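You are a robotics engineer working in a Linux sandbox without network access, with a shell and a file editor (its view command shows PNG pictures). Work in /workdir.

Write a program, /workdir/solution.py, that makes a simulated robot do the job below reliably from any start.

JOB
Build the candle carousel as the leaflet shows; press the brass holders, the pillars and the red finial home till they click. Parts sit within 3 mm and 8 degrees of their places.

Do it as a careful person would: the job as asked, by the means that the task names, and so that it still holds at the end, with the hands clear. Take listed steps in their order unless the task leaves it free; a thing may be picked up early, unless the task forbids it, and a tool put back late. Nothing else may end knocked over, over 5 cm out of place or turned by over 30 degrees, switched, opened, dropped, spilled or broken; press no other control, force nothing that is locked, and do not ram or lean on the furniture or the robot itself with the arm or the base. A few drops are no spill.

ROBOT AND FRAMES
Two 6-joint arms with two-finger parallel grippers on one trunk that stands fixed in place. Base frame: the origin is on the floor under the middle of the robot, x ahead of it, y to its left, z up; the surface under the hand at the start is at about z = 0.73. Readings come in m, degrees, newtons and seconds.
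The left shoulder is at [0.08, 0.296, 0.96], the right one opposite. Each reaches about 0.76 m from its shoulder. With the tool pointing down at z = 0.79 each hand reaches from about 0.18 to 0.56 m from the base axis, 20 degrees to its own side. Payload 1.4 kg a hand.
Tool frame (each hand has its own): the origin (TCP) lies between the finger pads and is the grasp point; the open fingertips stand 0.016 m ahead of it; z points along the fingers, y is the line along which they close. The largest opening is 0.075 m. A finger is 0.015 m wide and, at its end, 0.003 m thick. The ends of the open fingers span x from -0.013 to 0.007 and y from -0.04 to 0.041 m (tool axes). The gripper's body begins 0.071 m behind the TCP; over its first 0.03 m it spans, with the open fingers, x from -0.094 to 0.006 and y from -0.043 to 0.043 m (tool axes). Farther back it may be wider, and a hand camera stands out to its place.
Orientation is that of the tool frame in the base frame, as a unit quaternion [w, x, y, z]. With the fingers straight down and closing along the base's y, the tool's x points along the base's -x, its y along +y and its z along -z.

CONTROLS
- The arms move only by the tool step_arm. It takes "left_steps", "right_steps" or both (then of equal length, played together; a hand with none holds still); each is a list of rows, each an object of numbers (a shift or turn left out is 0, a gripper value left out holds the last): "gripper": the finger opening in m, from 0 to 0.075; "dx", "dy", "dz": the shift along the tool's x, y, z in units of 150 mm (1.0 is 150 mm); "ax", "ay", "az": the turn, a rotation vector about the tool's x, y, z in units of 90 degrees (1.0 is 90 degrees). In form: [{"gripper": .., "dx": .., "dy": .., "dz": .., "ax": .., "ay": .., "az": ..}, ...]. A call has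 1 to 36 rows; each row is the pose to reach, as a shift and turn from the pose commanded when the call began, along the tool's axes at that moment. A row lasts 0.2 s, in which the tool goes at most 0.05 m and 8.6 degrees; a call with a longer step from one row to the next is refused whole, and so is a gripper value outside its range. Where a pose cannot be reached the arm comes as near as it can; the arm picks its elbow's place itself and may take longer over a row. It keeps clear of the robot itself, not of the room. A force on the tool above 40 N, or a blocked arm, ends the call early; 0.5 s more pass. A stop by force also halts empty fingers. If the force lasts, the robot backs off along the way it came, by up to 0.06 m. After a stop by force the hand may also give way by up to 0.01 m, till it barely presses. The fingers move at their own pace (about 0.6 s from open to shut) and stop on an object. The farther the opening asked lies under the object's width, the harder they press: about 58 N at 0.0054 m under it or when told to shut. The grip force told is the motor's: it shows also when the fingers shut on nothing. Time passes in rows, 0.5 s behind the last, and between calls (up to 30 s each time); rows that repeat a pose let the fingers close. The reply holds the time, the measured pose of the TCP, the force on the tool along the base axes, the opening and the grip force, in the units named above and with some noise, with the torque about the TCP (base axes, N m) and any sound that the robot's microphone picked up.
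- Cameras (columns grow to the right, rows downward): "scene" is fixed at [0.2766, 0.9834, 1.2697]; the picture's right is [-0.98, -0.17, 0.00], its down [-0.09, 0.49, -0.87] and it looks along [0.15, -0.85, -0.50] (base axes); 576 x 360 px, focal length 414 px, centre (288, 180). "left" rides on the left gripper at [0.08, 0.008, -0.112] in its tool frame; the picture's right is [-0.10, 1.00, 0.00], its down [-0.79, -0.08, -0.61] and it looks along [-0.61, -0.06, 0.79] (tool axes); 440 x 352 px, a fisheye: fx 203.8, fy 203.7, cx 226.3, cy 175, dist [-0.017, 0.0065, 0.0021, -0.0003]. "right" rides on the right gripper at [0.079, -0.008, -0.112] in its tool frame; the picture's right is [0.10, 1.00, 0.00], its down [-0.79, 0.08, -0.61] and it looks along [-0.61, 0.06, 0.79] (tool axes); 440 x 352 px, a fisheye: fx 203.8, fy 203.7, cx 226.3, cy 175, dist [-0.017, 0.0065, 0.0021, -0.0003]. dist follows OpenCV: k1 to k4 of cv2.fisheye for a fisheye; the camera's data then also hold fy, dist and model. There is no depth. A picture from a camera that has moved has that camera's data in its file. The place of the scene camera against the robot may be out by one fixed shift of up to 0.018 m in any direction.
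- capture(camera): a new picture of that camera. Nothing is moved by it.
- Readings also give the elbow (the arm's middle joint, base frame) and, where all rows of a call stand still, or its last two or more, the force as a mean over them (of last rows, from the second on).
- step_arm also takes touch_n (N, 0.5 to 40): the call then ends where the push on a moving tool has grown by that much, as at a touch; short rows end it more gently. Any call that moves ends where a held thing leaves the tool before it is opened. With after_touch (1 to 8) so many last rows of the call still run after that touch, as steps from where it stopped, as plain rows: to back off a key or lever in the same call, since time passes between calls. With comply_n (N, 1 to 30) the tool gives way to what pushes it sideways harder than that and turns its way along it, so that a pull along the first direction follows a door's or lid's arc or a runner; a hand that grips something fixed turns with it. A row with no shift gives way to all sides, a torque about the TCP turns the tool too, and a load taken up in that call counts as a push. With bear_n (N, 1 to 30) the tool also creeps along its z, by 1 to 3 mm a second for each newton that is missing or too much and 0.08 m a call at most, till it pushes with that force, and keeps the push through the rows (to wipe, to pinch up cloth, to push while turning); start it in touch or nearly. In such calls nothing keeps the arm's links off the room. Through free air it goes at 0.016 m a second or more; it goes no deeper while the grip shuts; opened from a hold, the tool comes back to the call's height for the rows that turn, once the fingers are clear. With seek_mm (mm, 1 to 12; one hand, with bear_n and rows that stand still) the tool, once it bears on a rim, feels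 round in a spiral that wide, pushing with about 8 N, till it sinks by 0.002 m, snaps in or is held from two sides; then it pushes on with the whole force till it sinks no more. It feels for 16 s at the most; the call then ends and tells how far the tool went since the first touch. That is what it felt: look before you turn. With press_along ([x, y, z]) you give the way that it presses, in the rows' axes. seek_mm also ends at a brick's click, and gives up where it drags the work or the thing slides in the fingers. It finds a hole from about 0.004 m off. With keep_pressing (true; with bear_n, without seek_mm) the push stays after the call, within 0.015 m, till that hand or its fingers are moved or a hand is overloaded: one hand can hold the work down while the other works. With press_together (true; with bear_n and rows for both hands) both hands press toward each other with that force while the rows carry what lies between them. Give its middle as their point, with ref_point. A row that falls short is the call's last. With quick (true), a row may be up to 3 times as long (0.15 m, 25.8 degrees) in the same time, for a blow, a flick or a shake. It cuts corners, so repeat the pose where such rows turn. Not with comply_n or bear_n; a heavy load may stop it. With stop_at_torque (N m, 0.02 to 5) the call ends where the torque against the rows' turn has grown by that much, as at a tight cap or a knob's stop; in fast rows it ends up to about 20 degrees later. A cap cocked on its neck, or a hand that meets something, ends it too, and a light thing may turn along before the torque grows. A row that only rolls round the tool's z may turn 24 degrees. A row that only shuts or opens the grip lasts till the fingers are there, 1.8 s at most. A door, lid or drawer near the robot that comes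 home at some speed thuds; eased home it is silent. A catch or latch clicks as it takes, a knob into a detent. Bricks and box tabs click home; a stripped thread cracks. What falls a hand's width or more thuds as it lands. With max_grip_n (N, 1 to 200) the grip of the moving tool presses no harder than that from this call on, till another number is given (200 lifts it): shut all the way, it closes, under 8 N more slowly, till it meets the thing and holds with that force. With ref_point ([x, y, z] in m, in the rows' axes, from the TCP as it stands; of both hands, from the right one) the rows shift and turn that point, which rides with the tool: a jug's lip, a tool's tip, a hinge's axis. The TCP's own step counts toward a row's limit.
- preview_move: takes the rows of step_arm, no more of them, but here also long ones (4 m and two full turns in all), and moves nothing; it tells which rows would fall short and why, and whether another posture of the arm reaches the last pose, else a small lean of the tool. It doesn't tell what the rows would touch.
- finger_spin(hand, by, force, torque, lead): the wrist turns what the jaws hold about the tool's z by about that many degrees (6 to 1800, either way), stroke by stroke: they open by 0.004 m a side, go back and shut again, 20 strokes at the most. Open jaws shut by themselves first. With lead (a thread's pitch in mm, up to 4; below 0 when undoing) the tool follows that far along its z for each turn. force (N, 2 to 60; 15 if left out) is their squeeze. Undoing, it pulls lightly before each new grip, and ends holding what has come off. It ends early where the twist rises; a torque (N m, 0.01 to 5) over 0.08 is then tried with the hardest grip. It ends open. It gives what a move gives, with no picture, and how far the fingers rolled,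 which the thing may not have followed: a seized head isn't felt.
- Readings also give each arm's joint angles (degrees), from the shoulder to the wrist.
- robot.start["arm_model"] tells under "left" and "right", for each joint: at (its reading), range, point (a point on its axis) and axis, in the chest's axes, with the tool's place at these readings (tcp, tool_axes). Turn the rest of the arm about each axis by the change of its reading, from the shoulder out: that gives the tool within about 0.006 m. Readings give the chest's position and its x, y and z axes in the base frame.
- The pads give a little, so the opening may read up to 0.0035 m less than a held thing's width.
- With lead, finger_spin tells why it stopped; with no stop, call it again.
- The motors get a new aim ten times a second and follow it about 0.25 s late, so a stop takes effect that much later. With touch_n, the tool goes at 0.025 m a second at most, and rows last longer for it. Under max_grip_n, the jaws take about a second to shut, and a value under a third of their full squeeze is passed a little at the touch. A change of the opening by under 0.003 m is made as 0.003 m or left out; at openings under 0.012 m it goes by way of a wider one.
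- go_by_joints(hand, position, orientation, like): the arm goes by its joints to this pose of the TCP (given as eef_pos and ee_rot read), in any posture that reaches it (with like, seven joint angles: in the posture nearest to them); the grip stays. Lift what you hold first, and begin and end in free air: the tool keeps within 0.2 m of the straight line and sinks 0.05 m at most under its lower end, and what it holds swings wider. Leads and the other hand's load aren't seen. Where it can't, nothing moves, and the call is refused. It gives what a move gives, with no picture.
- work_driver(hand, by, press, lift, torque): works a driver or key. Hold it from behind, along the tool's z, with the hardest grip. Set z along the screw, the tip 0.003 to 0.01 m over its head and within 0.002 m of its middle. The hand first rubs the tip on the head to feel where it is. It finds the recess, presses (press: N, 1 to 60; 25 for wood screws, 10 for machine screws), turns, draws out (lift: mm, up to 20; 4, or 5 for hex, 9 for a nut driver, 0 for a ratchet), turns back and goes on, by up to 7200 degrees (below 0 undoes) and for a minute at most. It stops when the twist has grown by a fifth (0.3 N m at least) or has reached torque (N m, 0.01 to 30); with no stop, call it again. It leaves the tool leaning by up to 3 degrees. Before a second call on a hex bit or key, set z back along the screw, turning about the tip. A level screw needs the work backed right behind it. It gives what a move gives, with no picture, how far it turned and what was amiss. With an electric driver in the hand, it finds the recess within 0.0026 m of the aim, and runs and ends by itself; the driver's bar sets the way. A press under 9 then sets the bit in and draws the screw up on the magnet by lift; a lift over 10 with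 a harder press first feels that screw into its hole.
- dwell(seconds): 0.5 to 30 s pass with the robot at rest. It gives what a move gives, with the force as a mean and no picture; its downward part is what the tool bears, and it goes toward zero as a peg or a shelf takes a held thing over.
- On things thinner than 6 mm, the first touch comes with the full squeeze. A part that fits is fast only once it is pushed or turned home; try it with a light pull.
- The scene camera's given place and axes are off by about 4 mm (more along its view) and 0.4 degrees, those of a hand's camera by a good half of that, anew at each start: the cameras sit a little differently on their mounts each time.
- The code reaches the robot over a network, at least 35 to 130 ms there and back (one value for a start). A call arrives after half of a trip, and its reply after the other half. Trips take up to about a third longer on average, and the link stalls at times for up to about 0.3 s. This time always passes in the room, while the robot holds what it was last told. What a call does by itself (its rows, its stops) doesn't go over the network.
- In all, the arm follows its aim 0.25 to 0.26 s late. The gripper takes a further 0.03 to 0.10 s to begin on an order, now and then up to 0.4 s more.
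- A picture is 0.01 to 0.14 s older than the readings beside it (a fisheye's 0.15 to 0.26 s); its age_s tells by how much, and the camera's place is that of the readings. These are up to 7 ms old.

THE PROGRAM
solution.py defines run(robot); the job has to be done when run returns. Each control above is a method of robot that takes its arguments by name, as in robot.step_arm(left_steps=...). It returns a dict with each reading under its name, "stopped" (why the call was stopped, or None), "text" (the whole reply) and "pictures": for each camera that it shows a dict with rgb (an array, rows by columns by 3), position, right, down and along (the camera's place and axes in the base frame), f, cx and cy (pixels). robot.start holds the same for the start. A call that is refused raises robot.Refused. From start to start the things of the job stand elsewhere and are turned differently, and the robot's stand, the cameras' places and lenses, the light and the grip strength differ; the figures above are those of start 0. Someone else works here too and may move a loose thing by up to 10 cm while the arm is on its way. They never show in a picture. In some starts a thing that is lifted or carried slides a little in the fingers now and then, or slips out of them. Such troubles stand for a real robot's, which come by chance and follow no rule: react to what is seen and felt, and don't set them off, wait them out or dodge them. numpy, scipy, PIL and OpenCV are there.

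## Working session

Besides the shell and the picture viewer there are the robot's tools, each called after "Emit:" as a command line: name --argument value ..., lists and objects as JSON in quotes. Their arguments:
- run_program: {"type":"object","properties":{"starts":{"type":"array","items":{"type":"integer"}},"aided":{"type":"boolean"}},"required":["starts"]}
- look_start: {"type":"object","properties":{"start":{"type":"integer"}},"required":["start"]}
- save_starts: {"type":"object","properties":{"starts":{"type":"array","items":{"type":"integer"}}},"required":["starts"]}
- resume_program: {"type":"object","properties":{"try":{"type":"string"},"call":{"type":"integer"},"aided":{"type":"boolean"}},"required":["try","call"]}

Start 0 reads:
time: 0.0
left_eef_pos: [0.3189, 0.2357, 0.9851]
left_ee_rot: [0.007, 0.005, 1.0, -0.006]
left_wrist_force: [-0.3, 0.2, 0.0]
left_ft_torque: [0.02, -0.04, -0.02]
left_opening: 0.0749
left_gripper_force: 0.0
left_joint angles: [11.8, 7.3, 0.0, 95.6, 76.2, 89.5, 11.3]
left_elbow: [0.1121, 0.289, 1.222]
right_eef_pos: [0.2637, -0.035, 0.9638]
right_ee_rot: [-0.012, -0.01, 1.0, 0.0]
right_wrist_force: [0.2, -0.8, 0.7]
right_ft_torque: [-0.02, 0.01, 0.02]
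right_opening: 0.0749
right_gripper_force: 0.1
right_joint angles: [46.6, 21.2, 0.0, 83.4, 76.5, 89.0, 45.4]
right_elbow: [0.1389, -0.216, 1.206]
chest position: [-0.0002, -0.0, 0.9599]
chest axes: [[1.0, -0.0002, 0.0], [0.0002, 1.0, 0.0], [0.0, 0.0, 1.0]]
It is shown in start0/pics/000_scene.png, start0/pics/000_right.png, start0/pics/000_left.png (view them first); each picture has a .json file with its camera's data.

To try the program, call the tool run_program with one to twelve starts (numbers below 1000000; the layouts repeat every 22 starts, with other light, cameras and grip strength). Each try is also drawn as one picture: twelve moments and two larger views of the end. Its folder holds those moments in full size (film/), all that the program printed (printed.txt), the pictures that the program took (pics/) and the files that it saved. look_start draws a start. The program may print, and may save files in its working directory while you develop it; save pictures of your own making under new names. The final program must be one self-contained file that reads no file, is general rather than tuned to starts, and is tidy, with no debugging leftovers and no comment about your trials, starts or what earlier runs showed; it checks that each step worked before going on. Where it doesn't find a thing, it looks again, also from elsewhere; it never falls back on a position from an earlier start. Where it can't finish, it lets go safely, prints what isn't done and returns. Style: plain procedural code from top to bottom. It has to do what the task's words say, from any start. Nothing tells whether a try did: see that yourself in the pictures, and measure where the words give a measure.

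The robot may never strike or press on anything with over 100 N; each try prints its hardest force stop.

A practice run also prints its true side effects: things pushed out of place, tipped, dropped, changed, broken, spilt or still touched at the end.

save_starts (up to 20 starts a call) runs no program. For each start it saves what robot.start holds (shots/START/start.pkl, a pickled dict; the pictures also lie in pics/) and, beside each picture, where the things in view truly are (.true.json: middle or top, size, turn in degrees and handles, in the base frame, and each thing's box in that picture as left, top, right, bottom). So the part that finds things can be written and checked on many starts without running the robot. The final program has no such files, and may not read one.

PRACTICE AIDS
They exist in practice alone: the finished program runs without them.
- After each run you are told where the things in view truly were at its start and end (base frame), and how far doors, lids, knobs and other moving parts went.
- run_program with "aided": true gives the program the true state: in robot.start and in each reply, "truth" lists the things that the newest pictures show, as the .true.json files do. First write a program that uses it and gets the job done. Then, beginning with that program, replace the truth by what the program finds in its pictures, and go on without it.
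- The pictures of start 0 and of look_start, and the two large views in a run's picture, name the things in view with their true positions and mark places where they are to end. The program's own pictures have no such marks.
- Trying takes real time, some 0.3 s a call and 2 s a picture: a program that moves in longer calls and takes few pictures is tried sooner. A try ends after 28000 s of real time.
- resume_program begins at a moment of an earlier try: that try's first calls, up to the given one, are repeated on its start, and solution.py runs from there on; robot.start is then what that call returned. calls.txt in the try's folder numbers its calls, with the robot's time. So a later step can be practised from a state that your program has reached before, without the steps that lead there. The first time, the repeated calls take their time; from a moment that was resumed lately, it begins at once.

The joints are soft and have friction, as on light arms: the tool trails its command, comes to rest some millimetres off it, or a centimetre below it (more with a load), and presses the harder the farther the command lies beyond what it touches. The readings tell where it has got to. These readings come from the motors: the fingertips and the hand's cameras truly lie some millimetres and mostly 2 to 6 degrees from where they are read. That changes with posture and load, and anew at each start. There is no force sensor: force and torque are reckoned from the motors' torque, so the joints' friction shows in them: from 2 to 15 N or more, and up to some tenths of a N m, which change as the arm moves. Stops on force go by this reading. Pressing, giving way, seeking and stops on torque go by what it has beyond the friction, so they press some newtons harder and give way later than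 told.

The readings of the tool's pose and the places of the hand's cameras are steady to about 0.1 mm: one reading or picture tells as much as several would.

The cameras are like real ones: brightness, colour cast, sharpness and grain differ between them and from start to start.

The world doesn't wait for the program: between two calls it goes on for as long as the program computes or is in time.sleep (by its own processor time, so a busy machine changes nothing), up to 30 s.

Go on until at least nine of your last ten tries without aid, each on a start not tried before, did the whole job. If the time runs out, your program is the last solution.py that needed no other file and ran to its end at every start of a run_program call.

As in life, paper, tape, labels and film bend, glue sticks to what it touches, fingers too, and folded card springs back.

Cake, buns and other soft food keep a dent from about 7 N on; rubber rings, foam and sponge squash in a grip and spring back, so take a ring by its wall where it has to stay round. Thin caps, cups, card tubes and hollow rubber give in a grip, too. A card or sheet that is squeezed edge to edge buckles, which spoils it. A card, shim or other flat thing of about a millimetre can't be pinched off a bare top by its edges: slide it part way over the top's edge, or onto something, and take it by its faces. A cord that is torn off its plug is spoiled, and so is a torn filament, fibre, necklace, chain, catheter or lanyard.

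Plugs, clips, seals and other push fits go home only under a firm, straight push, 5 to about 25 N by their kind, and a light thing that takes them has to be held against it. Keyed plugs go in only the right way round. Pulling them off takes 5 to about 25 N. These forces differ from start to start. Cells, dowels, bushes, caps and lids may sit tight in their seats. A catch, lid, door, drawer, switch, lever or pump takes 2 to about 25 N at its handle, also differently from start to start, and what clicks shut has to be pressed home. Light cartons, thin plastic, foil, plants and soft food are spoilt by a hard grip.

```bash
cd /workdir; ls -laR . | head -50; cat start0/pics/*.json; nproc; free -g; python3 -V
```

```text
.:
total 16
drwxr-xr-x  4 agent agent 4096 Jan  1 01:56 .
drwxr-xr-x 22 root  root  4096 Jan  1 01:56 ..
drwxr-xr-x  2 agent agent 4096 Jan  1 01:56 pics
drwxr-xr-x  3 agent agent 4096 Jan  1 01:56 start0

./pics:
total 8
drwxr-xr-x 2 agent agent 4096 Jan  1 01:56 .
drwxr-xr-x 4 agent agent 4096 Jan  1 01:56 ..

./start0:
total 12
drwxr-xr-x 3 agent agent 4096 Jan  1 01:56 .
drwxr-xr-x 4 agent agent 4096 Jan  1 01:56 ..
drwxr-xr-x 2 agent agent 4096 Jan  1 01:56 pics

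./start0/pics:
total 800
drwxr-xr-x 2 agent agent   4096 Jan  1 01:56 .
drwxr-xr-x 3 agent agent   4096 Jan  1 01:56 ..
-rw-r--r-- 1 agent agent    276 Jan  1  1970 000_left.json
-rw-r--r-- 1 agent agent 244578 Jan  1  1970 000_left.png
-rw-r--r-- 1 agent agent    273 Jan  1  1970 000_right.json
-rw-r--r-- 1 agent agent 223638 Jan  1  1970 000_right.png
-rw-r--r-- 1 agent agent    199 Jan  1  1970 000_scene.json
-rw-r--r-- 1 agent agent 325950 Jan  1  1970 000_scene.png
{"position": [0.2378, 0.2463, 1.0958], "right": [0.1075, 0.9942, -0.0108], "down": [0.7775, -0.0773, 0.6241], "along": [0.6197, -0.0754, -0.7813], "f": 203.8, "cx": 226.3, "cy": 175.0, "fy": 203.7, "dist": [-0.017, 0.0065, 0.0021, -0.0003], "model": "fisheye", "age_s": 0.204}{"position": [0.1867, -0.0447, 1.0778], "right": [-0.1171, 0.9931, 0.0022], "down": [0.8005, 0.093, 0.592], "along": [0.5878, 0.0711, -0.8059], "f": 203.8, "cx": 226.3, "cy": 175.0, "fy": 203.7, "dist": [-0.017, 0.0065, 0.0021, -0.0003], "model": "fisheye", "age_s": 0.189}{"position": [0.2766, 0.9834, 1.2697], "right": [-0.9848, -0.1735, 0.0], "down": [-0.0869, 0.4936, -0.8654], "along": [0.1501, -0.8522, -0.5012], "f": 414.0, "cx": 288.0, "cy": 180.0, "age_s": 0.092}2
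               total        used        free      shared  buff/cache   available
Mem:               3           0           3           0           0           3
Swap:              0           0           0
Python 3.13.15
```

View /workdir/start0/pics/000_scene.png

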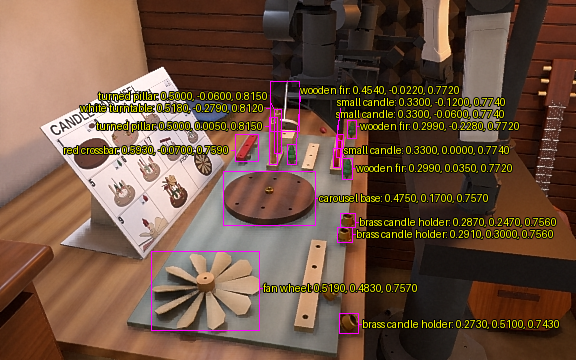

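View /workdir/start0/pics/000_right.png

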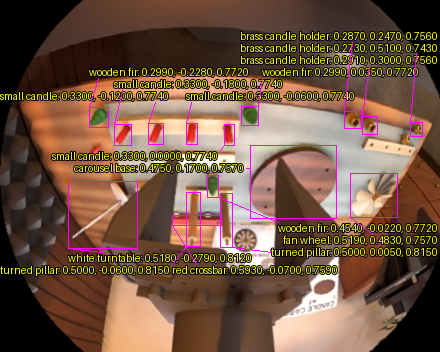

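View /workdir/start0/pics/000_left.png

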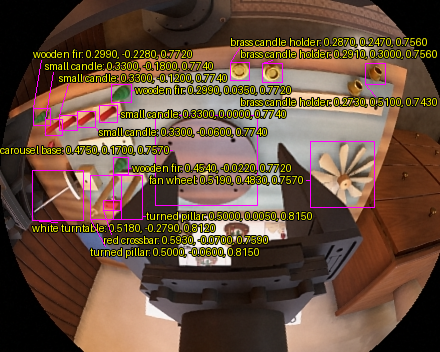

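Emit:
save_starts --starts '[0,1,2,3,4,5,6,7,8,9,10,11,12,13,14,15,16,17,18,19]'

```text
shots/0: start.pkl, pics/000_scene.true.json, pics/000_right.true.json, pics/000_left.true.json
shots/1: start.pkl, pics/000_scene.true.json, pics/000_right.true.json, pics/000_left.true.json
shots/2: start.pkl, pics/000_scene.true.json, pics/000_right.true.json, pics/000_left.true.json
shots/3: start.pkl, pics/000_scene.true.json, pics/000_right.true.json, pics/000_left.true.json
shots/4: start.pkl, pics/000_scene.true.json, pics/000_right.true.json, pics/000_left.true.json
shots/5: start.pkl, pics/000_scene.true.json, pics/000_right.true.json, pics/000_left.true.json
shots/6: start.pkl, pics/000_scene.true.json, pics/000_right.true.json, pics/000_left.true.json
shots/7: start.pkl, pics/000_scene.true.json, pics/000_right.true.json, pics/000_left.true.json
shots/8: start.pkl, pics/000_scene.true.json, pics/000_right.true.json, pics/000_left.true.json
shots/9: start.pkl, pics/000_scene.true.json, pics/000_right.true.json, pics/000_left.true.json
shots/10: start.pkl, pics/000_scene.true.json, pics/000_right.true.json, pics/000_left.true.json
shots/11: start.pkl, pics/000_scene.true.json, pics/000_right.true.json, pics/000_left.true.json
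shots/12: start.pkl, pics/000_scene.true.json, pics/000_right.true.json, pics/000_left.true.json
shots/13: start.pkl, pics/000_scene.true.json, pics/000_right.true.json, pics/000_left.true.json
shots/14: start.pkl, pics/000_scene.true.json, pics/000_right.true.json, pics/000_left.true.json
shots/15: start.pkl, pics/000_scene.true.json, pics/000_right.true.json, pics/000_left.true.json
shots/16: start.pkl, pics/000_scene.true.json, pics/000_right.true.json, pics/000_left.true.json
shots/17: start.pkl, pics/000_scene.true.json, pics/000_right.true.json, pics/000_left.true.json
shots/18: start.pkl, pics/000_scene.true.json, pics/000_right.true.json, pics/000_left.true.json
shots/19: start.pkl, pics/000_scene.true.json, pics/000_right.true.json, pics/000_left.true.json
```

Emit:
look_start --start 1

```text
time: 0.0
left_eef_pos: [0.2839, 0.433, 1.0023]
left_ee_rot: [-0.005, -0.007, 1.0, 0.003]
left_wrist_force: [-0.6, 0.4, 0.1]
left_ft_torque: [0.02, 0.0, 0.0]
left_opening: 0.075
left_gripper_force: 0.0
left_joint angles: [-26.2, 6.5, 0.0, 92.8, 81.1, 90.6, -25.4]
left_elbow: [0.1051, 0.3221, 1.2221]
right_eef_pos: [0.322, -0.2288, 1.0064]
right_ee_rot: [0.005, -0.006, 1.0, 0.01]
right_wrist_force: [-0.1, 0.3, -0.2]
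right_ft_torque: [0.02, 0.02, 0.01]
right_opening: 0.075
right_gripper_force: 0.0
right_joint angles: [12.7, 8.7, 0.0, 89.1, 81.4, 89.1, 12.0]
right_elbow: [0.1179, -0.287, 1.2209]
chest position: [-0.0001, -0.0002, 0.9599]
chest axes: [[1.0, -0.0002, 0.0], [0.0002, 1.0, 0.0], [0.0, 0.0, 1.0]]
pictures: runs/002_start1/pics/000_scene.png, runs/002_start1/pics/000_right.png, runs/002_start1/pics/000_left.png
```

```bash
cd /workdir; ls shots/0/pics; cat shots/0/pics/000_scene.true.json; echo; python3 -c "
import pickle
d=pickle.load(open('shots/0/start.pkl','rb'))
for k,v in d.items():
    if k=='pictures':
        for c,p in v.items(): print(c,{a:(b.shape if hasattr(b,'shape') else b) for a,b in p.items()})
    else: print(k,':',v)
"; pip list 2>/dev/null; which gcc g++ cc clang
```

```text
000_left.json
000_left.png
000_left.true.json
000_right.json
000_right.png
000_right.true.json
000_scene.json
000_scene.png
000_scene.true.json
{"time_s": 0.0, "things": [{"name": "carousel base", "centre": [0.475, 0.17, 0.757], "size": [0.215, 0.215, 0.03], "yaw": -90.0, "tilt": 0, "foot_top_z": [0.742, 0.772], "box": [223, 171, 315, 225]}, {"name": "small candle", "centre": [0.33, 0.0, 0.774], "size": [0.014, 0.014, 0.065], "yaw": -90.0, "tilt": 0, "foot_top_z": [0.742, 0.807], "box": [333, 148, 340, 167]}, {"name": "small candle", "centre": [0.33, -0.06, 0.774], "size": [0.014, 0.014, 0.065], "yaw": -90.0, "tilt": 0, "foot_top_z": [0.742, 0.807], "box": [336, 140, 341, 157]}, {"name": "small candle", "centre": [0.33, -0.12, 0.774], "size": [0.014, 0.014, 0.065], "yaw": -90.0, "tilt": 0, "foot_top_z": [0.742, 0.807], "box": [337, 134, 343, 148]}, {"name": "small candle", "centre": [0.33, -0.18, 0.774], "size": [0.014, 0.014, 0.065], "yaw": -90.0, "tilt": 0, "foot_top_z": [0.742, 0.807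]}, {"name": "white turntable", "centre": [0.518, -0.279, 0.812], "size": [0.096, 0.096, 0.186], "yaw": 79.0, "tilt": 42, "foot_top_z": [0.705, 0.918], "box": [270, 81, 299, 131]}, {"name": "wooden fir", "centre": [0.299, -0.228, 0.772], "size": [0.026, 0.025, 0.06], "yaw": -99.0, "tilt": 0, "foot_top_z": [0.742, 0.801], "box": [347, 120, 356, 138]}, {"name": "wooden fir", "centre": [0.299, 0.035, 0.772], "size": [0.026, 0.025, 0.06], "yaw": -96.0, "tilt": 0, "foot_top_z": [0.742, 0.801], "box": [342, 158, 352, 179]}, {"name": "wooden fir", "centre": [0.454, -0.022, 0.772], "size": [0.026, 0.025, 0.06], "yaw": -139.0, "tilt": 0, "foot_top_z": [0.742, 0.801], "box": [287, 144, 296, 164]}, {"name": "red crossbar", "centre": [0.593, -0.07, 0.759], "size": [0.16, 0.024, 0.011], "yaw": -90.0, "tilt": 0, "foot_top_z": [0.754, 0.765], "box": [235, 134, 258, 161]}, {"name": "fan wheel", "centre": [0.519, 0.483, 0.757], "size": [0.184, 0.181, 0.031], "yaw": 85.0, "tilt": 0, "foot_top_z": [0.742, 0.773], "box": [151, 251, 259, 330]}, {"name": "turned pillar", "centre": [0.5, 0.005, 0.815], "size": [0.018, 0.018, 0.14], "yaw": -90.0, "tilt": 0, "foot_top_z": [0.745, 0.885], "box": [269, 117, 277, 164]}, {"name": "turned pillar", "centre": [0.5, -0.06, 0.815], "size": [0.018, 0.018, 0.14], "yaw": -90.0, "tilt": 0, "foot_top_z": [0.745, 0.885], "box": [274, 109, 281, 153]}, {"name": "brass candle holder", "centre": [0.291, 0.3, 0.756], "size": [0.03, 0.029, 0.029], "yaw": 52.0, "tilt": 0, "foot_top_z": [0.742, 0.771], "box": [337, 227, 352, 242]}, {"name": "brass candle holder", "centre": [0.273, 0.51, 0.743], "size": [0.03, 0.029, 0.029], "yaw": -113.0, "tilt": 42, "foot_top_z": [0.719, 0.766], "box": [339, 313, 358, 333]}, {"name": "brass candle holder", "centre": [0.287, 0.247, 0.756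], "size": [0.03, 0.029, 0.029], "yaw": -108.0, "tilt": 0, "foot_top_z": [0.742, 0.771], "box": [340, 213, 355, 227]}]}
stopped : None
text : time: 0.0
left_eef_pos: [0.3189, 0.2357, 0.9851]
left_ee_rot: [0.007, 0.005, 1.0, -0.006]
left_wrist_force: [-0.3, 0.2, 0.0]
left_ft_torque: [0.02, -0.04, -0.02]
left_opening: 0.0749
left_gripper_force: 0.0
left_joint angles: [11.8, 7.3, 0.0, 95.6, 76.2, 89.5, 11.3]
left_elbow: [0.1121, 0.289, 1.222]
right_eef_pos: [0.2637, -0.035, 0.9638]
right_ee_rot: [-0.012, -0.01, 1.0, 0.0]
right_wrist_force: [0.2, -0.8, 0.7]
right_ft_torque: [-0.02, 0.01, 0.02]
right_opening: 0.0749
right_gripper_force: 0.1
right_joint angles: [46.6, 21.2, 0.0, 83.4, 76.5, 89.0, 45.4]
right_elbow: [0.1389, -0.216, 1.206]
chest position: [-0.0002, -0.0, 0.9599]
chest axes: [[1.0, -0.0002, 0.0], [0.0002, 1.0, 0.0], [0.0, 0.0, 1.0]]
time : 0.0
left_eef_pos : [0.3189, 0.2357, 0.9851]
left_ee_rot : [0.007, 0.005, 1.0, -0.006]
left_wrist_force : [-0.3, 0.2, 0.0]
left_ft_torque : [0.02, -0.04, -0.02]
left_opening : 0.0749
left_gripper_force : 0.0
left_joint angles : [11.8, 7.3, 0.0, 95.6, 76.2, 89.5, 11.3]
left_elbow : [0.1121, 0.289, 1.222]
right_eef_pos : [0.2637, -0.035, 0.9638]
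right_ee_rot : [-0.012, -0.01, 1.0, 0.0]
right_wrist_force : [0.2, -0.8, 0.7]
right_ft_torque : [-0.02, 0.01, 0.02]
right_opening : 0.0749
right_gripper_force : 0.1
right_joint angles : [46.6, 21.2, 0.0, 83.4, 76.5, 89.0, 45.4]
right_elbow : [0.1389, -0.216, 1.206]
chest position : [-0.0002, -0.0, 0.9599]
chest axes : [[1.0, -0.0002, 0.0], [0.0002, 1.0, 0.0], [0.0, 0.0, 1.0]]
scene {'position': (3,), 'right': (3,), 'down': (3,), 'along': (3,), 'f': 414.0, 'cx': 288.0, 'cy': 180.0, 'age_s': 0.092, 'rgb': (360, 576, 3)}
right {'position': (3,), 'right': (3,), 'down': (3,), 'along': (3,), 'f': 203.8, 'cx': 226.3, 'cy': 175.0, 'fy': 203.7, 'dist': (4,), 'model': 'fisheye', 'age_s': 0.189, 'rgb': (352, 440, 3)}
left {'position': (3,), 'right': (3,), 'down': (3,), 'along': (3,), 'f': 203.8, 'cx': 226.3, 'cy': 175.0, 'fy': 203.7, 'dist': (4,), 'model': 'fisheye', 'age_s': 0.204, 'rgb': (352, 440, 3)}
arm_model : {'left': {'at': [11.81, 7.26, 0.0, 95.57, 76.23, 89.49, 11.26], 'range': [[-148.0, 173.0], [-88.0, 118.0], [0.0, 0.0], [2.0, 175.0], [-88.0, 88.0], [2.0, 178.0], [-118.0, 118.0]], 'point': [[0.06, 0.3, -0.0409], [0.0796, 0.2959, 0.0], [0.0796, 0.2959, 0.0], [0.1122, 0.2891, 0.2619], [0.3591, 0.2375, 0.266], [0.3989, 0.2292, 0.1927], [0.3608, 0.2368, 0.1567]], 'axis': [[0.0, 0.0, -1.0], [0.2046, 0.9788, 0.0], [0.0, 0.0, 0.0], [0.2046, 0.9788, 0.0], [0.2046, 0.9788, 0.0], [0.9787, -0.2046, 0.0164], [-0.0143, 0.012, 0.9998]], 'slides': [False, False, False, False, False, False, False], 'tcp': [0.3187, 0.2357, 0.0251], 'tool_axes': [[-0.9999, 0.0096, -0.0144], [0.0098, 0.9999, -0.0118], [0.0143, -0.012, -0.9998]]}, 'right': {'at': [46.58, 21.16, 0.0, 83.37, 76.47, 88.97, 45.41], 'range': [[-148.0, 173.0], [-88.0, 118.0], [0.0, 0.0], [2.0, 175.0], [-88.0, 88.0], [2.0, 178.0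], [-118.0, 118.0]], 'point': [[0.06, -0.3, -0.0409], [0.0737, -0.2855, 0.0], [0.0737, -0.2855, 0.0], [0.1392, -0.2162, 0.2462], [0.3126, -0.0331, 0.2428], [0.3389, -0.0053, 0.1682], [0.3108, -0.034, 0.1336]], 'axis': [[0.0, 0.0, 1.0], [-0.7263, 0.6874, 0.0], [0.0, 0.0, 0.0], [-0.7263, 0.6874, 0.0], [-0.7263, 0.6874, 0.0], [-0.6873, -0.7262, 0.0174], [-0.0249, -0.0003, -0.9997]], 'slides': [False, False, False, False, False, False, False], 'tcp': [0.2636, -0.0349, 0.0037], 'tool_axes': [[-0.9995, -0.0202, 0.0249], [-0.0202, 0.9998, 0.0002], [-0.0249, -0.0003, -0.9997]]}}which: no gcc in (/usr/local/sbin:/usr/local/bin:/usr/sbin:/usr/bin:/sbin:/bin)
which: no g++ in (/usr/local/sbin:/usr/local/bin:/usr/sbin:/usr/bin:/sbin:/bin)
which: no cc in (/usr/local/sbin:/usr/local/bin:/usr/sbin:/usr/bin:/sbin:/bin)
which: no clang in (/usr/local/sbin:/usr/local/bin:/usr/sbin:/usr/bin:/sbin:/bin)
```

```bash
cd /workdir; mkdir -p tmp; python3 -c "
import cv2,numpy as np
im=cv2.imread('shots/0/pics/000_scene.png')
cv2.imwrite('tmp/a.png',cv2.resize(im,None,fx=3,fy=3,interpolation=cv2.INTER_CUBIC))
ims=[cv2.imread(f'shots/{i}/pics/000_scene.png') for i in range(1,13)]
cv2.imwrite('tmp/b.png',np.vstack([np.hstack(ims[i*3:i*3+3]) for i in range(4)]))
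"
```

```text
(no output)
```

View /workdir/tmp/a.png

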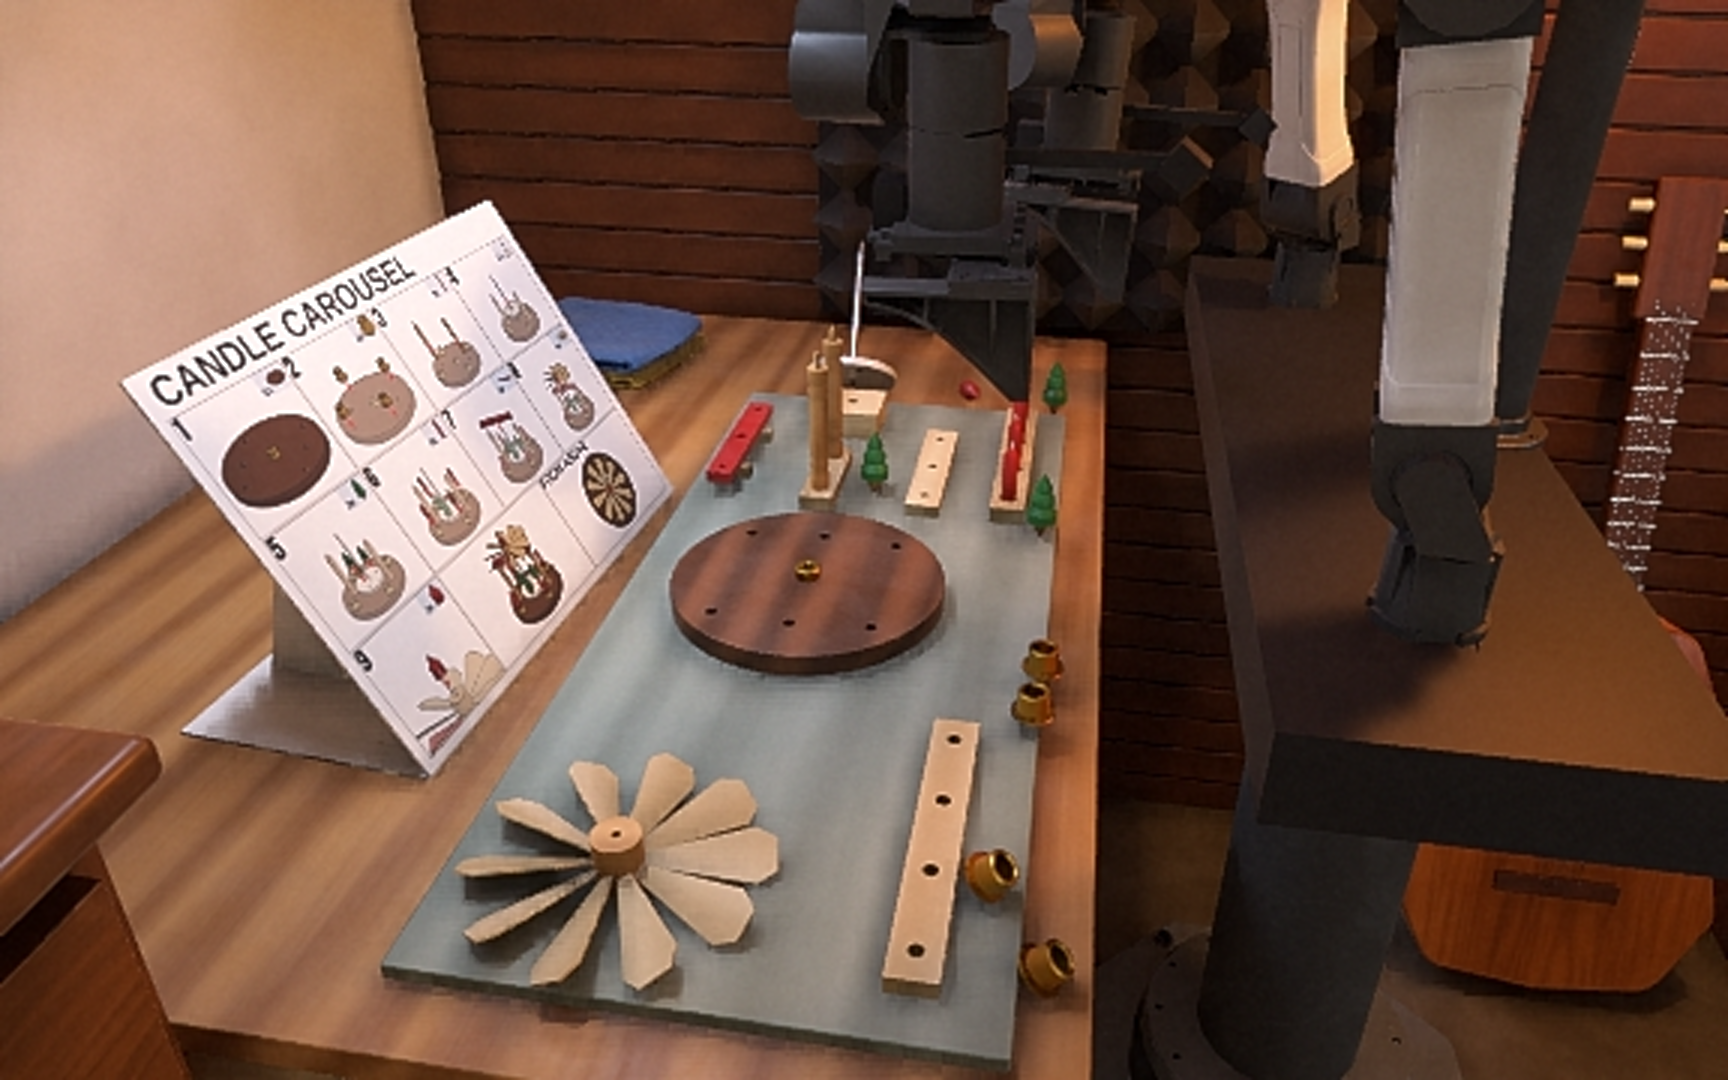

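View /workdir/tmp/b.png

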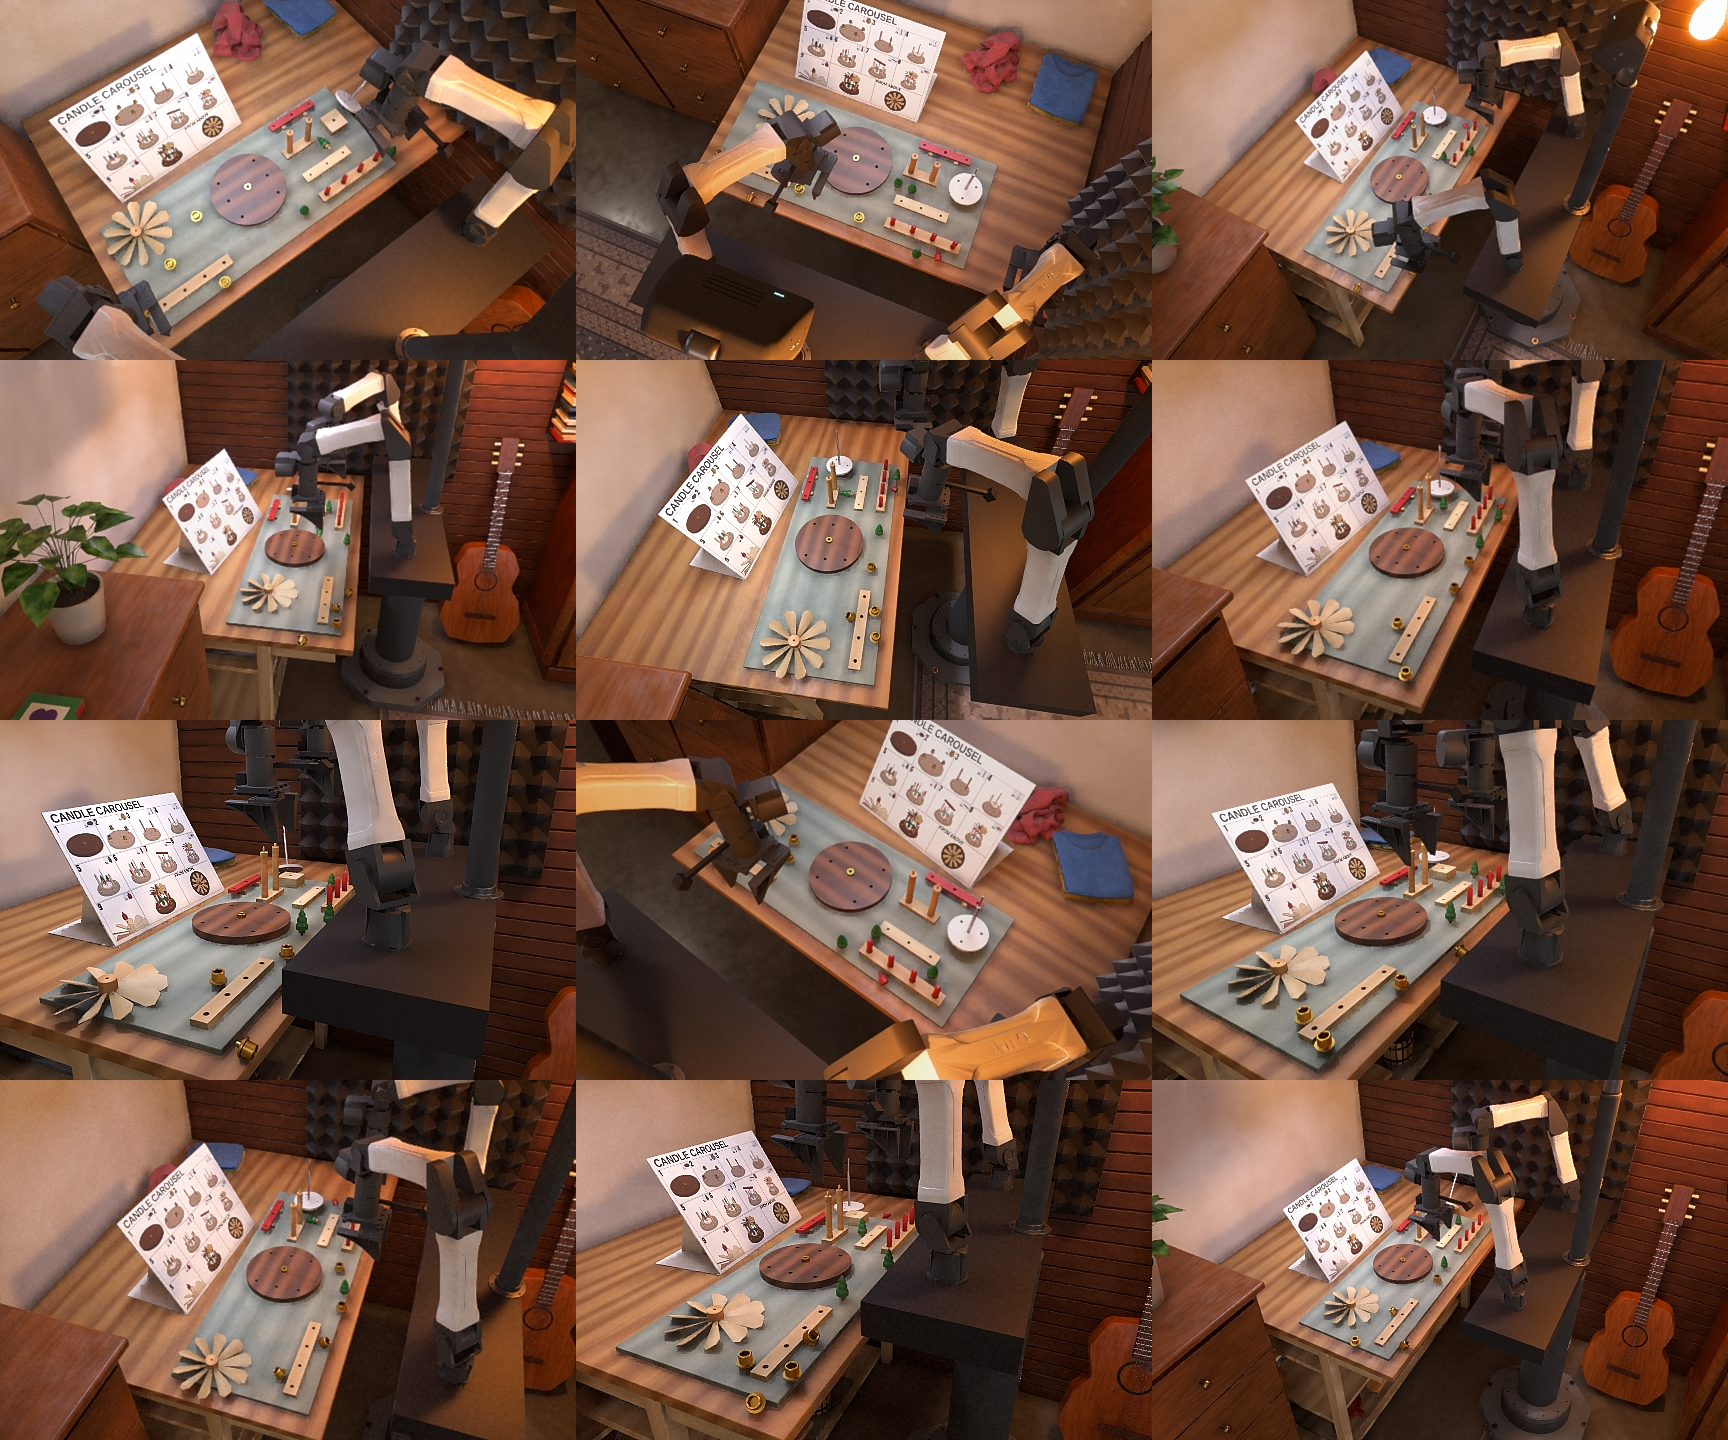

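```bash
cd /workdir; cat > tmp/truth.py <<'E'
import json,glob,sys
def truth(s):
    th={}
    for c in ['scene','left','right']:
        for t in json.load(open(f'/workdir/shots/{s}/pics/000_{c}.true.json'))['things']:
            th[(t['name'],tuple(t['centre']))]=t
    return [th[k] for k in sorted(th)]
if __name__=='__main__':
    from collections import defaultdict
    D=defaultdict(list)
    for s in range(int(sys.argv[1])):
        for t in truth(s): D[t['name']].append((s,t))
    for n in D:
        print(n, D[n][0][1]['size'], set(k for s,t in D[n] for k in t))
        last=None;line=''
        for s,t in D[n]:
            if s!=last:
                if line: print(line)
                line=f' {s:2d}:'; last=s
            line+=' (%.3f %.3f %.3f y%d t%d)'%(*t['centre'],t['yaw'],t['tilt'])
        print(line)
E
python3 tmp/truth.py 20
```

```text
brass candle holder [0.03, 0.029, 0.029] {'size', 'centre', 'yaw', 'name', 'box', 'tilt', 'foot_top_z'}
  0: (0.273 0.510 0.743 y-113 t42) (0.287 0.247 0.756 y-108 t0) (0.291 0.300 0.756 y52 t0)
  1: (0.346 0.265 0.756 y85 t0) (0.404 0.469 0.756 y50 t0) (0.471 0.357 0.756 y57 t0)
  2: (0.308 0.313 0.744 y-142 t105) (0.363 -0.005 0.756 y133 t0) (0.379 0.189 0.756 y78 t0)
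  3: (0.392 0.264 0.756 y165 t0) (0.404 0.212 0.756 y123 t0) (0.481 0.549 0.744 y49 t105)
  4: (0.223 0.382 0.743 y-143 t42) (0.249 0.543 0.756 y130 t0) (0.340 0.606 0.744 y158 t107)
  5: (0.395 0.303 0.756 y2 t0) (0.406 0.231 0.756 y107 t0) (0.468 0.256 0.755 y72 t42)
  6: (0.294 0.172 0.756 y8 t0) (0.300 0.467 0.756 y-169 t0) (0.379 0.338 0.756 y-78 t0)
  7: (0.206 0.456 0.744 y-88 t106) (0.264 0.189 0.756 y77 t0) (0.328 0.325 0.756 y-146 t0)
  8: (0.411 0.404 0.755 y-1 t42) (0.520 0.233 0.756 y129 t0) (0.573 0.265 0.756 y-2 t0)
  9: (0.257 0.186 0.744 y75 t104) (0.289 0.357 0.756 y-29 t0) (0.371 0.511 0.756 y114 t0)
 10: (0.339 0.102 0.756 y134 t0) (0.353 0.227 0.755 y110 t42) (0.426 0.346 0.755 y-86 t42)
 11: (0.241 0.518 0.756 y58 t0) (0.265 0.582 0.743 y1 t42) (0.326 0.523 0.756 y-42 t0)
 12: (0.323 0.503 0.743 y-85 t42) (0.418 0.404 0.755 y56 t42) (0.453 0.568 0.756 y108 t0)
 13: (0.307 0.378 0.744 y-106 t104) (0.339 0.134 0.756 y16 t0) (0.355 0.258 0.756 y66 t0)
 14: (0.306 0.186 0.744 y79 t104) (0.363 0.137 0.756 y157 t0) (0.433 0.384 0.756 y-171 t0)
 15: (0.323 0.299 0.743 y138 t42) (0.341 0.519 0.756 y52 t0) (0.360 0.235 0.756 y173 t0)
 16: (0.272 0.372 0.743 y-138 t42) (0.337 0.561 0.756 y140 t0) (0.408 0.595 0.744 y50 t105)
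 17: (0.352 0.519 0.756 y127 t0) (0.362 0.451 0.755 y-46 t42) (0.365 0.190 0.756 y-44 t0)
 18: (0.301 0.286 0.744 y105 t110) (0.353 0.451 0.756 y-137 t0) (0.441 0.348 0.756 y95 t0)
 19: (0.353 0.190 0.744 y-101 t107) (0.360 0.346 0.744 y-99 t104) (0.409 0.294 0.755 y167 t42)
carousel base [0.215, 0.215, 0.03] {'size', 'centre', 'yaw', 'name', 'box', 'tilt', 'foot_top_z'}
  0: (0.475 0.170 0.757 y-90 t0)
  1: (0.525 0.070 0.757 y-90 t0)
  2: (0.525 0.070 0.757 y-90 t0)
  3: (0.575 0.120 0.757 y-90 t0)
  4: (0.425 0.170 0.757 y-90 t0)
  5: (0.575 0.020 0.757 y-90 t0)
  6: (0.475 0.070 0.757 y-90 t0)
  7: (0.425 0.070 0.757 y-90 t0)
  8: (0.575 0.070 0.757 y-90 t0)
  9: (0.475 0.170 0.757 y-90 t0)
 10: (0.525 0.020 0.757 y-90 t0)
 11: (0.425 0.170 0.757 y-90 t0)
 12: (0.525 0.170 0.757 y-90 t0)
 13: (0.525 0.070 0.757 y-90 t0)
 14: (0.525 0.020 0.757 y-90 t0)
 15: (0.525 0.120 0.757 y-90 t0)
 16: (0.475 0.170 0.757 y-90 t0)
 17: (0.525 0.120 0.757 y-90 t0)
 18: (0.525 0.120 0.757 y-90 t0)
 19: (0.575 0.020 0.757 y-90 t0)
fan wheel [0.184, 0.181, 0.031] {'size', 'centre', 'yaw', 'name', 'box', 'tilt', 'foot_top_z'}
  0: (0.519 0.483 0.757 y85 t0)
  1: (0.598 0.384 0.757 y-90 t0)
  2: (0.565 0.321 0.757 y88 t0)
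  3: (0.610 0.390 0.757 y-90 t0)
  4: (0.472 0.424 0.757 y-179 t0)
  5: (0.604 0.345 0.757 y-174 t0)
  6: (0.561 0.412 0.757 y18 t0)
  7: (0.474 0.420 0.757 y5 t0)
  8: (0.598 0.397 0.757 y3 t0)
  9: (0.510 0.440 0.757 y-90 t0)
 10: (0.588 0.370 0.757 y172 t0)
 11: (0.460 0.440 0.757 y-90 t0)
 12: (0.560 0.440 0.757 y-90 t0)
 13: (0.570 0.420 0.757 y172 t0)
 14: (0.565 0.335 0.757 y-7 t0)
 15: (0.555 0.432 0.757 y111 t0)
 16: (0.510 0.440 0.757 y-90 t0)
 17: (0.574 0.465 0.757 y64 t0)
 18: (0.560 0.390 0.757 y-90 t0)
 19: (0.610 0.290 0.757 y-90 t0)
red crossbar [0.16, 0.024, 0.011] {'size', 'centre', 'yaw', 'name', 'box', 'tilt', 'foot_top_z'}
  0: (0.593 -0.070 0.759 y-90 t0)
  1: (0.643 -0.170 0.759 y-90 t0)
  2: (0.643 -0.170 0.759 y-90 t0)
  3: (0.693 -0.120 0.759 y-90 t0)
  4: (0.543 -0.070 0.759 y-90 t0)
  5: (0.693 -0.220 0.759 y-90 t0)
  6: (0.593 -0.170 0.759 y-90 t0)
  7: (0.543 -0.170 0.759 y-90 t0)
  8: (0.693 -0.170 0.759 y-90 t0)
  9: (0.593 -0.070 0.759 y-90 t0)
 10: (0.643 -0.220 0.759 y-90 t0)
 11: (0.543 -0.070 0.759 y-90 t0)
 12: (0.643 -0.070 0.759 y-90 t0)
 13: (0.643 -0.170 0.759 y-90 t0)
 14: (0.643 -0.220 0.759 y-90 t0)
 15: (0.643 -0.120 0.759 y-90 t0)
 16: (0.593 -0.070 0.759 y-90 t0)
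 17: (0.643 -0.120 0.759 y-90 t0)
 18: (0.643 -0.120 0.759 y-90 t0)
 19: (0.693 -0.220 0.759 y-90 t0)
small candle [0.014, 0.014, 0.065] {'size', 'centre', 'yaw', 'name', 'box', 'tilt', 'foot_top_z'}
  0: (0.330 -0.180 0.774 y-90 t0) (0.330 -0.120 0.774 y-90 t0) (0.330 -0.060 0.774 y-90 t0) (0.330 0.000 0.774 y-90 t0)
  1: (0.380 -0.280 0.774 y-90 t0) (0.380 -0.220 0.774 y-90 t0) (0.380 -0.160 0.774 y-90 t0) (0.380 -0.100 0.774 y-90 t0)
  2: (0.380 -0.280 0.774 y-90 t0) (0.380 -0.220 0.774 y-90 t0) (0.380 -0.160 0.774 y-90 t0) (0.380 -0.100 0.774 y-90 t0)
  3: (0.430 -0.230 0.774 y-90 t0) (0.430 -0.170 0.774 y-90 t0) (0.430 -0.110 0.774 y-90 t0) (0.430 -0.050 0.774 y-90 t0)
  4: (0.280 -0.180 0.774 y-90 t0) (0.280 -0.120 0.774 y-90 t0) (0.280 -0.060 0.774 y-90 t0) (0.280 0.000 0.774 y-90 t0)
  5: (0.430 -0.330 0.774 y-90 t0) (0.430 -0.270 0.774 y-90 t0) (0.430 -0.210 0.774 y-90 t0) (0.430 -0.150 0.774 y-90 t0)
  6: (0.330 -0.280 0.774 y-90 t0) (0.330 -0.220 0.774 y-90 t0) (0.330 -0.160 0.774 y-90 t0) (0.330 -0.100 0.774 y-90 t0)
  7: (0.280 -0.280 0.774 y-90 t0) (0.280 -0.220 0.774 y-90 t0) (0.280 -0.160 0.774 y-90 t0) (0.280 -0.100 0.774 y-90 t0)
  8: (0.430 -0.280 0.774 y-90 t0) (0.430 -0.220 0.774 y-90 t0) (0.430 -0.160 0.774 y-90 t0) (0.430 -0.100 0.774 y-90 t0)
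  9: (0.330 -0.180 0.774 y-90 t0) (0.330 -0.120 0.774 y-90 t0) (0.330 -0.060 0.774 y-90 t0) (0.330 0.000 0.774 y-90 t0)
 10: (0.380 -0.330 0.774 y-90 t0) (0.380 -0.270 0.774 y-90 t0) (0.380 -0.210 0.774 y-90 t0) (0.380 -0.150 0.774 y-90 t0)
 11: (0.280 -0.180 0.774 y-90 t0) (0.280 -0.120 0.774 y-90 t0) (0.280 -0.060 0.774 y-90 t0) (0.280 0.000 0.774 y-90 t0)
 12: (0.380 -0.180 0.774 y-90 t0) (0.380 -0.120 0.774 y-90 t0) (0.380 -0.060 0.774 y-90 t0) (0.380 0.000 0.774 y-90 t0)
 13: (0.380 -0.280 0.774 y-90 t0) (0.380 -0.220 0.774 y-90 t0) (0.380 -0.160 0.774 y-90 t0) (0.380 -0.100 0.774 y-90 t0)
 14: (0.380 -0.330 0.774 y-90 t0) (0.380 -0.270 0.774 y-90 t0) (0.380 -0.210 0.774 y-90 t0) (0.380 -0.150 0.774 y-90 t0)
 15: (0.380 -0.230 0.774 y-90 t0) (0.380 -0.170 0.774 y-90 t0) (0.380 -0.110 0.774 y-90 t0) (0.380 -0.050 0.774 y-90 t0)
 16: (0.330 -0.180 0.774 y-90 t0) (0.330 -0.120 0.774 y-90 t0) (0.330 -0.060 0.774 y-90 t0) (0.330 0.000 0.774 y-90 t0)
 17: (0.380 -0.230 0.774 y-90 t0) (0.380 -0.170 0.774 y-90 t0) (0.380 -0.110 0.774 y-90 t0) (0.380 -0.050 0.774 y-90 t0)
 18: (0.380 -0.230 0.774 y-90 t0) (0.380 -0.170 0.774 y-90 t0) (0.380 -0.110 0.774 y-90 t0) (0.380 -0.050 0.774 y-90 t0)
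 19: (0.430 -0.330 0.774 y-90 t0) (0.430 -0.270 0.774 y-90 t0) (0.430 -0.210 0.774 y-90 t0) (0.430 -0.150 0.774 y-90 t0)
turned pillar [0.018, 0.018, 0.14] {'size', 'centre', 'yaw', 'name', 'box', 'tilt', 'foot_top_z'}
  0: (0.500 -0.060 0.815 y-90 t0) (0.500 0.005 0.815 y-90 t0)
  1: (0.550 -0.160 0.815 y-90 t0) (0.550 -0.095 0.815 y-90 t0)
  2: (0.550 -0.160 0.815 y-90 t0) (0.550 -0.095 0.815 y-90 t0)
  3: (0.600 -0.110 0.815 y-90 t0) (0.600 -0.045 0.815 y-90 t0)
  4: (0.450 -0.060 0.815 y-90 t0) (0.450 0.005 0.815 y-90 t0)
  5: (0.600 -0.210 0.815 y-90 t0) (0.600 -0.145 0.815 y-90 t0)
  6: (0.500 -0.160 0.815 y-90 t0) (0.500 -0.095 0.815 y-90 t0)
  7: (0.450 -0.160 0.815 y-90 t0) (0.450 -0.095 0.815 y-90 t0)
  8: (0.600 -0.160 0.815 y-90 t0) (0.600 -0.095 0.815 y-90 t0)
  9: (0.500 -0.060 0.815 y-90 t0) (0.500 0.005 0.815 y-90 t0)
 10: (0.550 -0.210 0.815 y-90 t0) (0.550 -0.145 0.815 y-90 t0)
 11: (0.450 -0.060 0.815 y-90 t0) (0.450 0.005 0.815 y-90 t0)
 12: (0.550 -0.060 0.815 y-90 t0) (0.550 0.005 0.815 y-90 t0)
 13: (0.550 -0.160 0.815 y-90 t0) (0.550 -0.095 0.815 y-90 t0)
 14: (0.550 -0.210 0.815 y-90 t0) (0.550 -0.145 0.815 y-90 t0)
 15: (0.550 -0.110 0.815 y-90 t0) (0.550 -0.045 0.815 y-90 t0)
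 16: (0.500 -0.060 0.815 y-90 t0) (0.500 0.005 0.815 y-90 t0)
 17: (0.550 -0.110 0.815 y-90 t0) (0.550 -0.045 0.815 y-90 t0)
 18: (0.550 -0.110 0.815 y-90 t0) (0.550 -0.045 0.815 y-90 t0)
 19: (0.600 -0.210 0.815 y-90 t0) (0.600 -0.145 0.815 y-90 t0)
white turntable [0.096, 0.096, 0.186] {'size', 'centre', 'yaw', 'name', 'box', 'tilt', 'foot_top_z'}
  0: (0.518 -0.279 0.812 y79 t42)
  1: (0.576 -0.382 0.812 y-173 t42)
  2: (0.550 -0.260 0.837 y-90 t0)
  3: (0.600 -0.210 0.837 y-90 t0)
  4: (0.475 -0.289 0.812 y79 t29)
  5: (0.600 -0.310 0.837 y-90 t0)
  6: (0.500 -0.260 0.837 y-90 t0)
  7: (0.520 -0.385 0.812 y-156 t29)
  8: (0.600 -0.260 0.837 y-90 t0)
  9: (0.571 -0.229 0.835 y164 t0)
 10: (0.550 -0.310 0.837 y-90 t0)
 11: (0.509 -0.238 0.823 y176 t0)
 12: (0.554 -0.286 0.812 y123 t42)
 13: (0.550 -0.260 0.837 y-90 t0)
 14: (0.553 -0.434 0.812 y77 t42)
 15: (0.565 -0.288 0.823 y77 t0)
 16: (0.500 -0.160 0.837 y-90 t0)
 17: (0.605 -0.341 0.812 y142 t29)
 18: (0.556 -0.305 0.812 y174 t42)
 19: (0.668 -0.385 0.823 y-84 t0)
wooden fir [0.026, 0.025, 0.06] {'size', 'centre', 'yaw', 'name', 'box', 'tilt', 'foot_top_z'}
  0: (0.299 -0.228 0.772 y-99 t0) (0.299 0.035 0.772 y-96 t0) (0.454 -0.022 0.772 y-139 t0)
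  1: (0.372 -0.339 0.760 y121 t0) (0.377 -0.018 0.772 y5 t0) (0.514 -0.195 0.753 y-76 t101)
  2: (0.326 -0.193 0.760 y-176 t0) (0.497 -0.117 0.772 y2 t0) (0.500 -0.073 0.772 y-96 t0)
  3: (0.390 -0.114 0.772 y106 t0) (0.428 0.149 0.772 y166 t0) (0.473 -0.043 0.772 y-76 t0)
  4: (0.243 0.118 0.772 y-27 t0) (0.328 -0.109 0.772 y75 t0) (0.348 0.060 0.754 y177 t101)
  5: (0.386 -0.293 0.772 y151 t0) (0.423 -0.038 0.772 y-32 t0) (0.555 -0.193 0.755 y-90 t90)
  6: (0.277 -0.197 0.760 y24 t0) (0.286 -0.026 0.772 y-75 t0) (0.455 -0.177 0.772 y-54 t0)
  7: (0.245 0.004 0.772 y-116 t0) (0.283 0.068 0.772 y56 t0) (0.317 -0.223 0.772 y-3 t0)
  8: (0.406 -0.038 0.772 y-53 t0) (0.470 -0.247 0.772 y75 t0) (0.476 -0.086 0.772 y-75 t0)
  9: (0.294 -0.129 0.772 y-95 t0) (0.338 0.084 0.772 y-178 t0) (0.413 -0.197 0.772 y98 t0)
 10: (0.341 -0.345 0.772 y-37 t0) (0.346 0.041 0.772 y-118 t0) (0.517 -0.238 0.753 y53 t101)
 11: (0.241 0.106 0.772 y92 t0) (0.279 0.269 0.772 y96 t0) (0.382 -0.059 0.772 y155 t0)
 12: (0.384 0.119 0.772 y9 t0) (0.458 -0.150 0.772 y3 t0) (0.540 -0.109 0.772 y-4 t0)
 13: (0.343 -0.072 0.772 y73 t0) (0.427 -0.205 0.772 y-70 t0) (0.490 -0.071 0.772 y133 t0)
 14: (0.380 0.026 0.772 y-124 t0) (0.417 -0.141 0.772 y-159 t0) (0.446 -0.309 0.772 y118 t0)
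 15: (0.347 -0.016 0.772 y-175 t0) (0.500 -0.112 0.772 y-14 t0) (0.513 -0.068 0.772 y-76 t0)
 16: (0.286 -0.179 0.772 y-66 t0) (0.293 -0.066 0.772 y-79 t0) (0.431 -0.059 0.772 y127 t0)
 17: (0.375 -0.275 0.772 y-15 t0) (0.440 -0.267 0.772 y42 t0) (0.502 -0.078 0.772 y131 t0)
 18: (0.364 0.003 0.772 y-53 t0) (0.382 0.060 0.772 y-156 t0) (0.499 -0.105 0.772 y145 t0)
 19: (0.389 -0.063 0.772 y-71 t0) (0.413 0.012 0.772 y-118 t0) (0.477 -0.179 0.772 y58 t0)
```

Emit:
save_starts --starts '[20,21,22,23,24,25,26,27,28,29,30,31,32,33,34,35,36,37,38,39]'

```text
shots/20: start.pkl, pics/000_scene.true.json, pics/000_right.true.json, pics/000_left.true.json
shots/21: start.pkl, pics/000_scene.true.json, pics/000_right.true.json, pics/000_left.true.json
shots/22: start.pkl, pics/000_scene.true.json, pics/000_right.true.json, pics/000_left.true.json
shots/23: start.pkl, pics/000_scene.true.json, pics/000_right.true.json, pics/000_left.true.json
shots/24: start.pkl, pics/000_scene.true.json, pics/000_right.true.json, pics/000_left.true.json
shots/25: start.pkl, pics/000_scene.true.json, pics/000_right.true.json, pics/000_left.true.json
shots/26: start.pkl, pics/000_scene.true.json, pics/000_right.true.json, pics/000_left.true.json
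shots/27: start.pkl, pics/000_scene.true.json, pics/000_right.true.json, pics/000_left.true.json
shots/28: start.pkl, pics/000_scene.true.json, pics/000_right.true.json, pics/000_left.true.json
shots/29: start.pkl, pics/000_scene.true.json, pics/000_right.true.json, pics/000_left.true.json
shots/30: start.pkl, pics/000_scene.true.json, pics/000_right.true.json, pics/000_left.true.json
shots/31: start.pkl, pics/000_scene.true.json, pics/000_right.true.json, pics/000_left.true.json
shots/32: start.pkl, pics/000_scene.true.json, pics/000_right.true.json, pics/000_left.true.json
shots/33: start.pkl, pics/000_scene.true.json, pics/000_right.true.json, pics/000_left.true.json
shots/34: start.pkl, pics/000_scene.true.json, pics/000_right.true.json, pics/000_left.true.json
shots/35: start.pkl, pics/000_scene.true.json, pics/000_right.true.json, pics/000_left.true.json
shots/36: start.pkl, pics/000_scene.true.json, pics/000_right.true.json, pics/000_left.true.json
shots/37: start.pkl, pics/000_scene.true.json, pics/000_right.true.json, pics/000_left.true.json
shots/38: start.pkl, pics/000_scene.true.json, pics/000_right.true.json, pics/000_left.true.json
shots/39: start.pkl, pics/000_scene.true.json, pics/000_right.true.json, pics/000_left.true.json
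```

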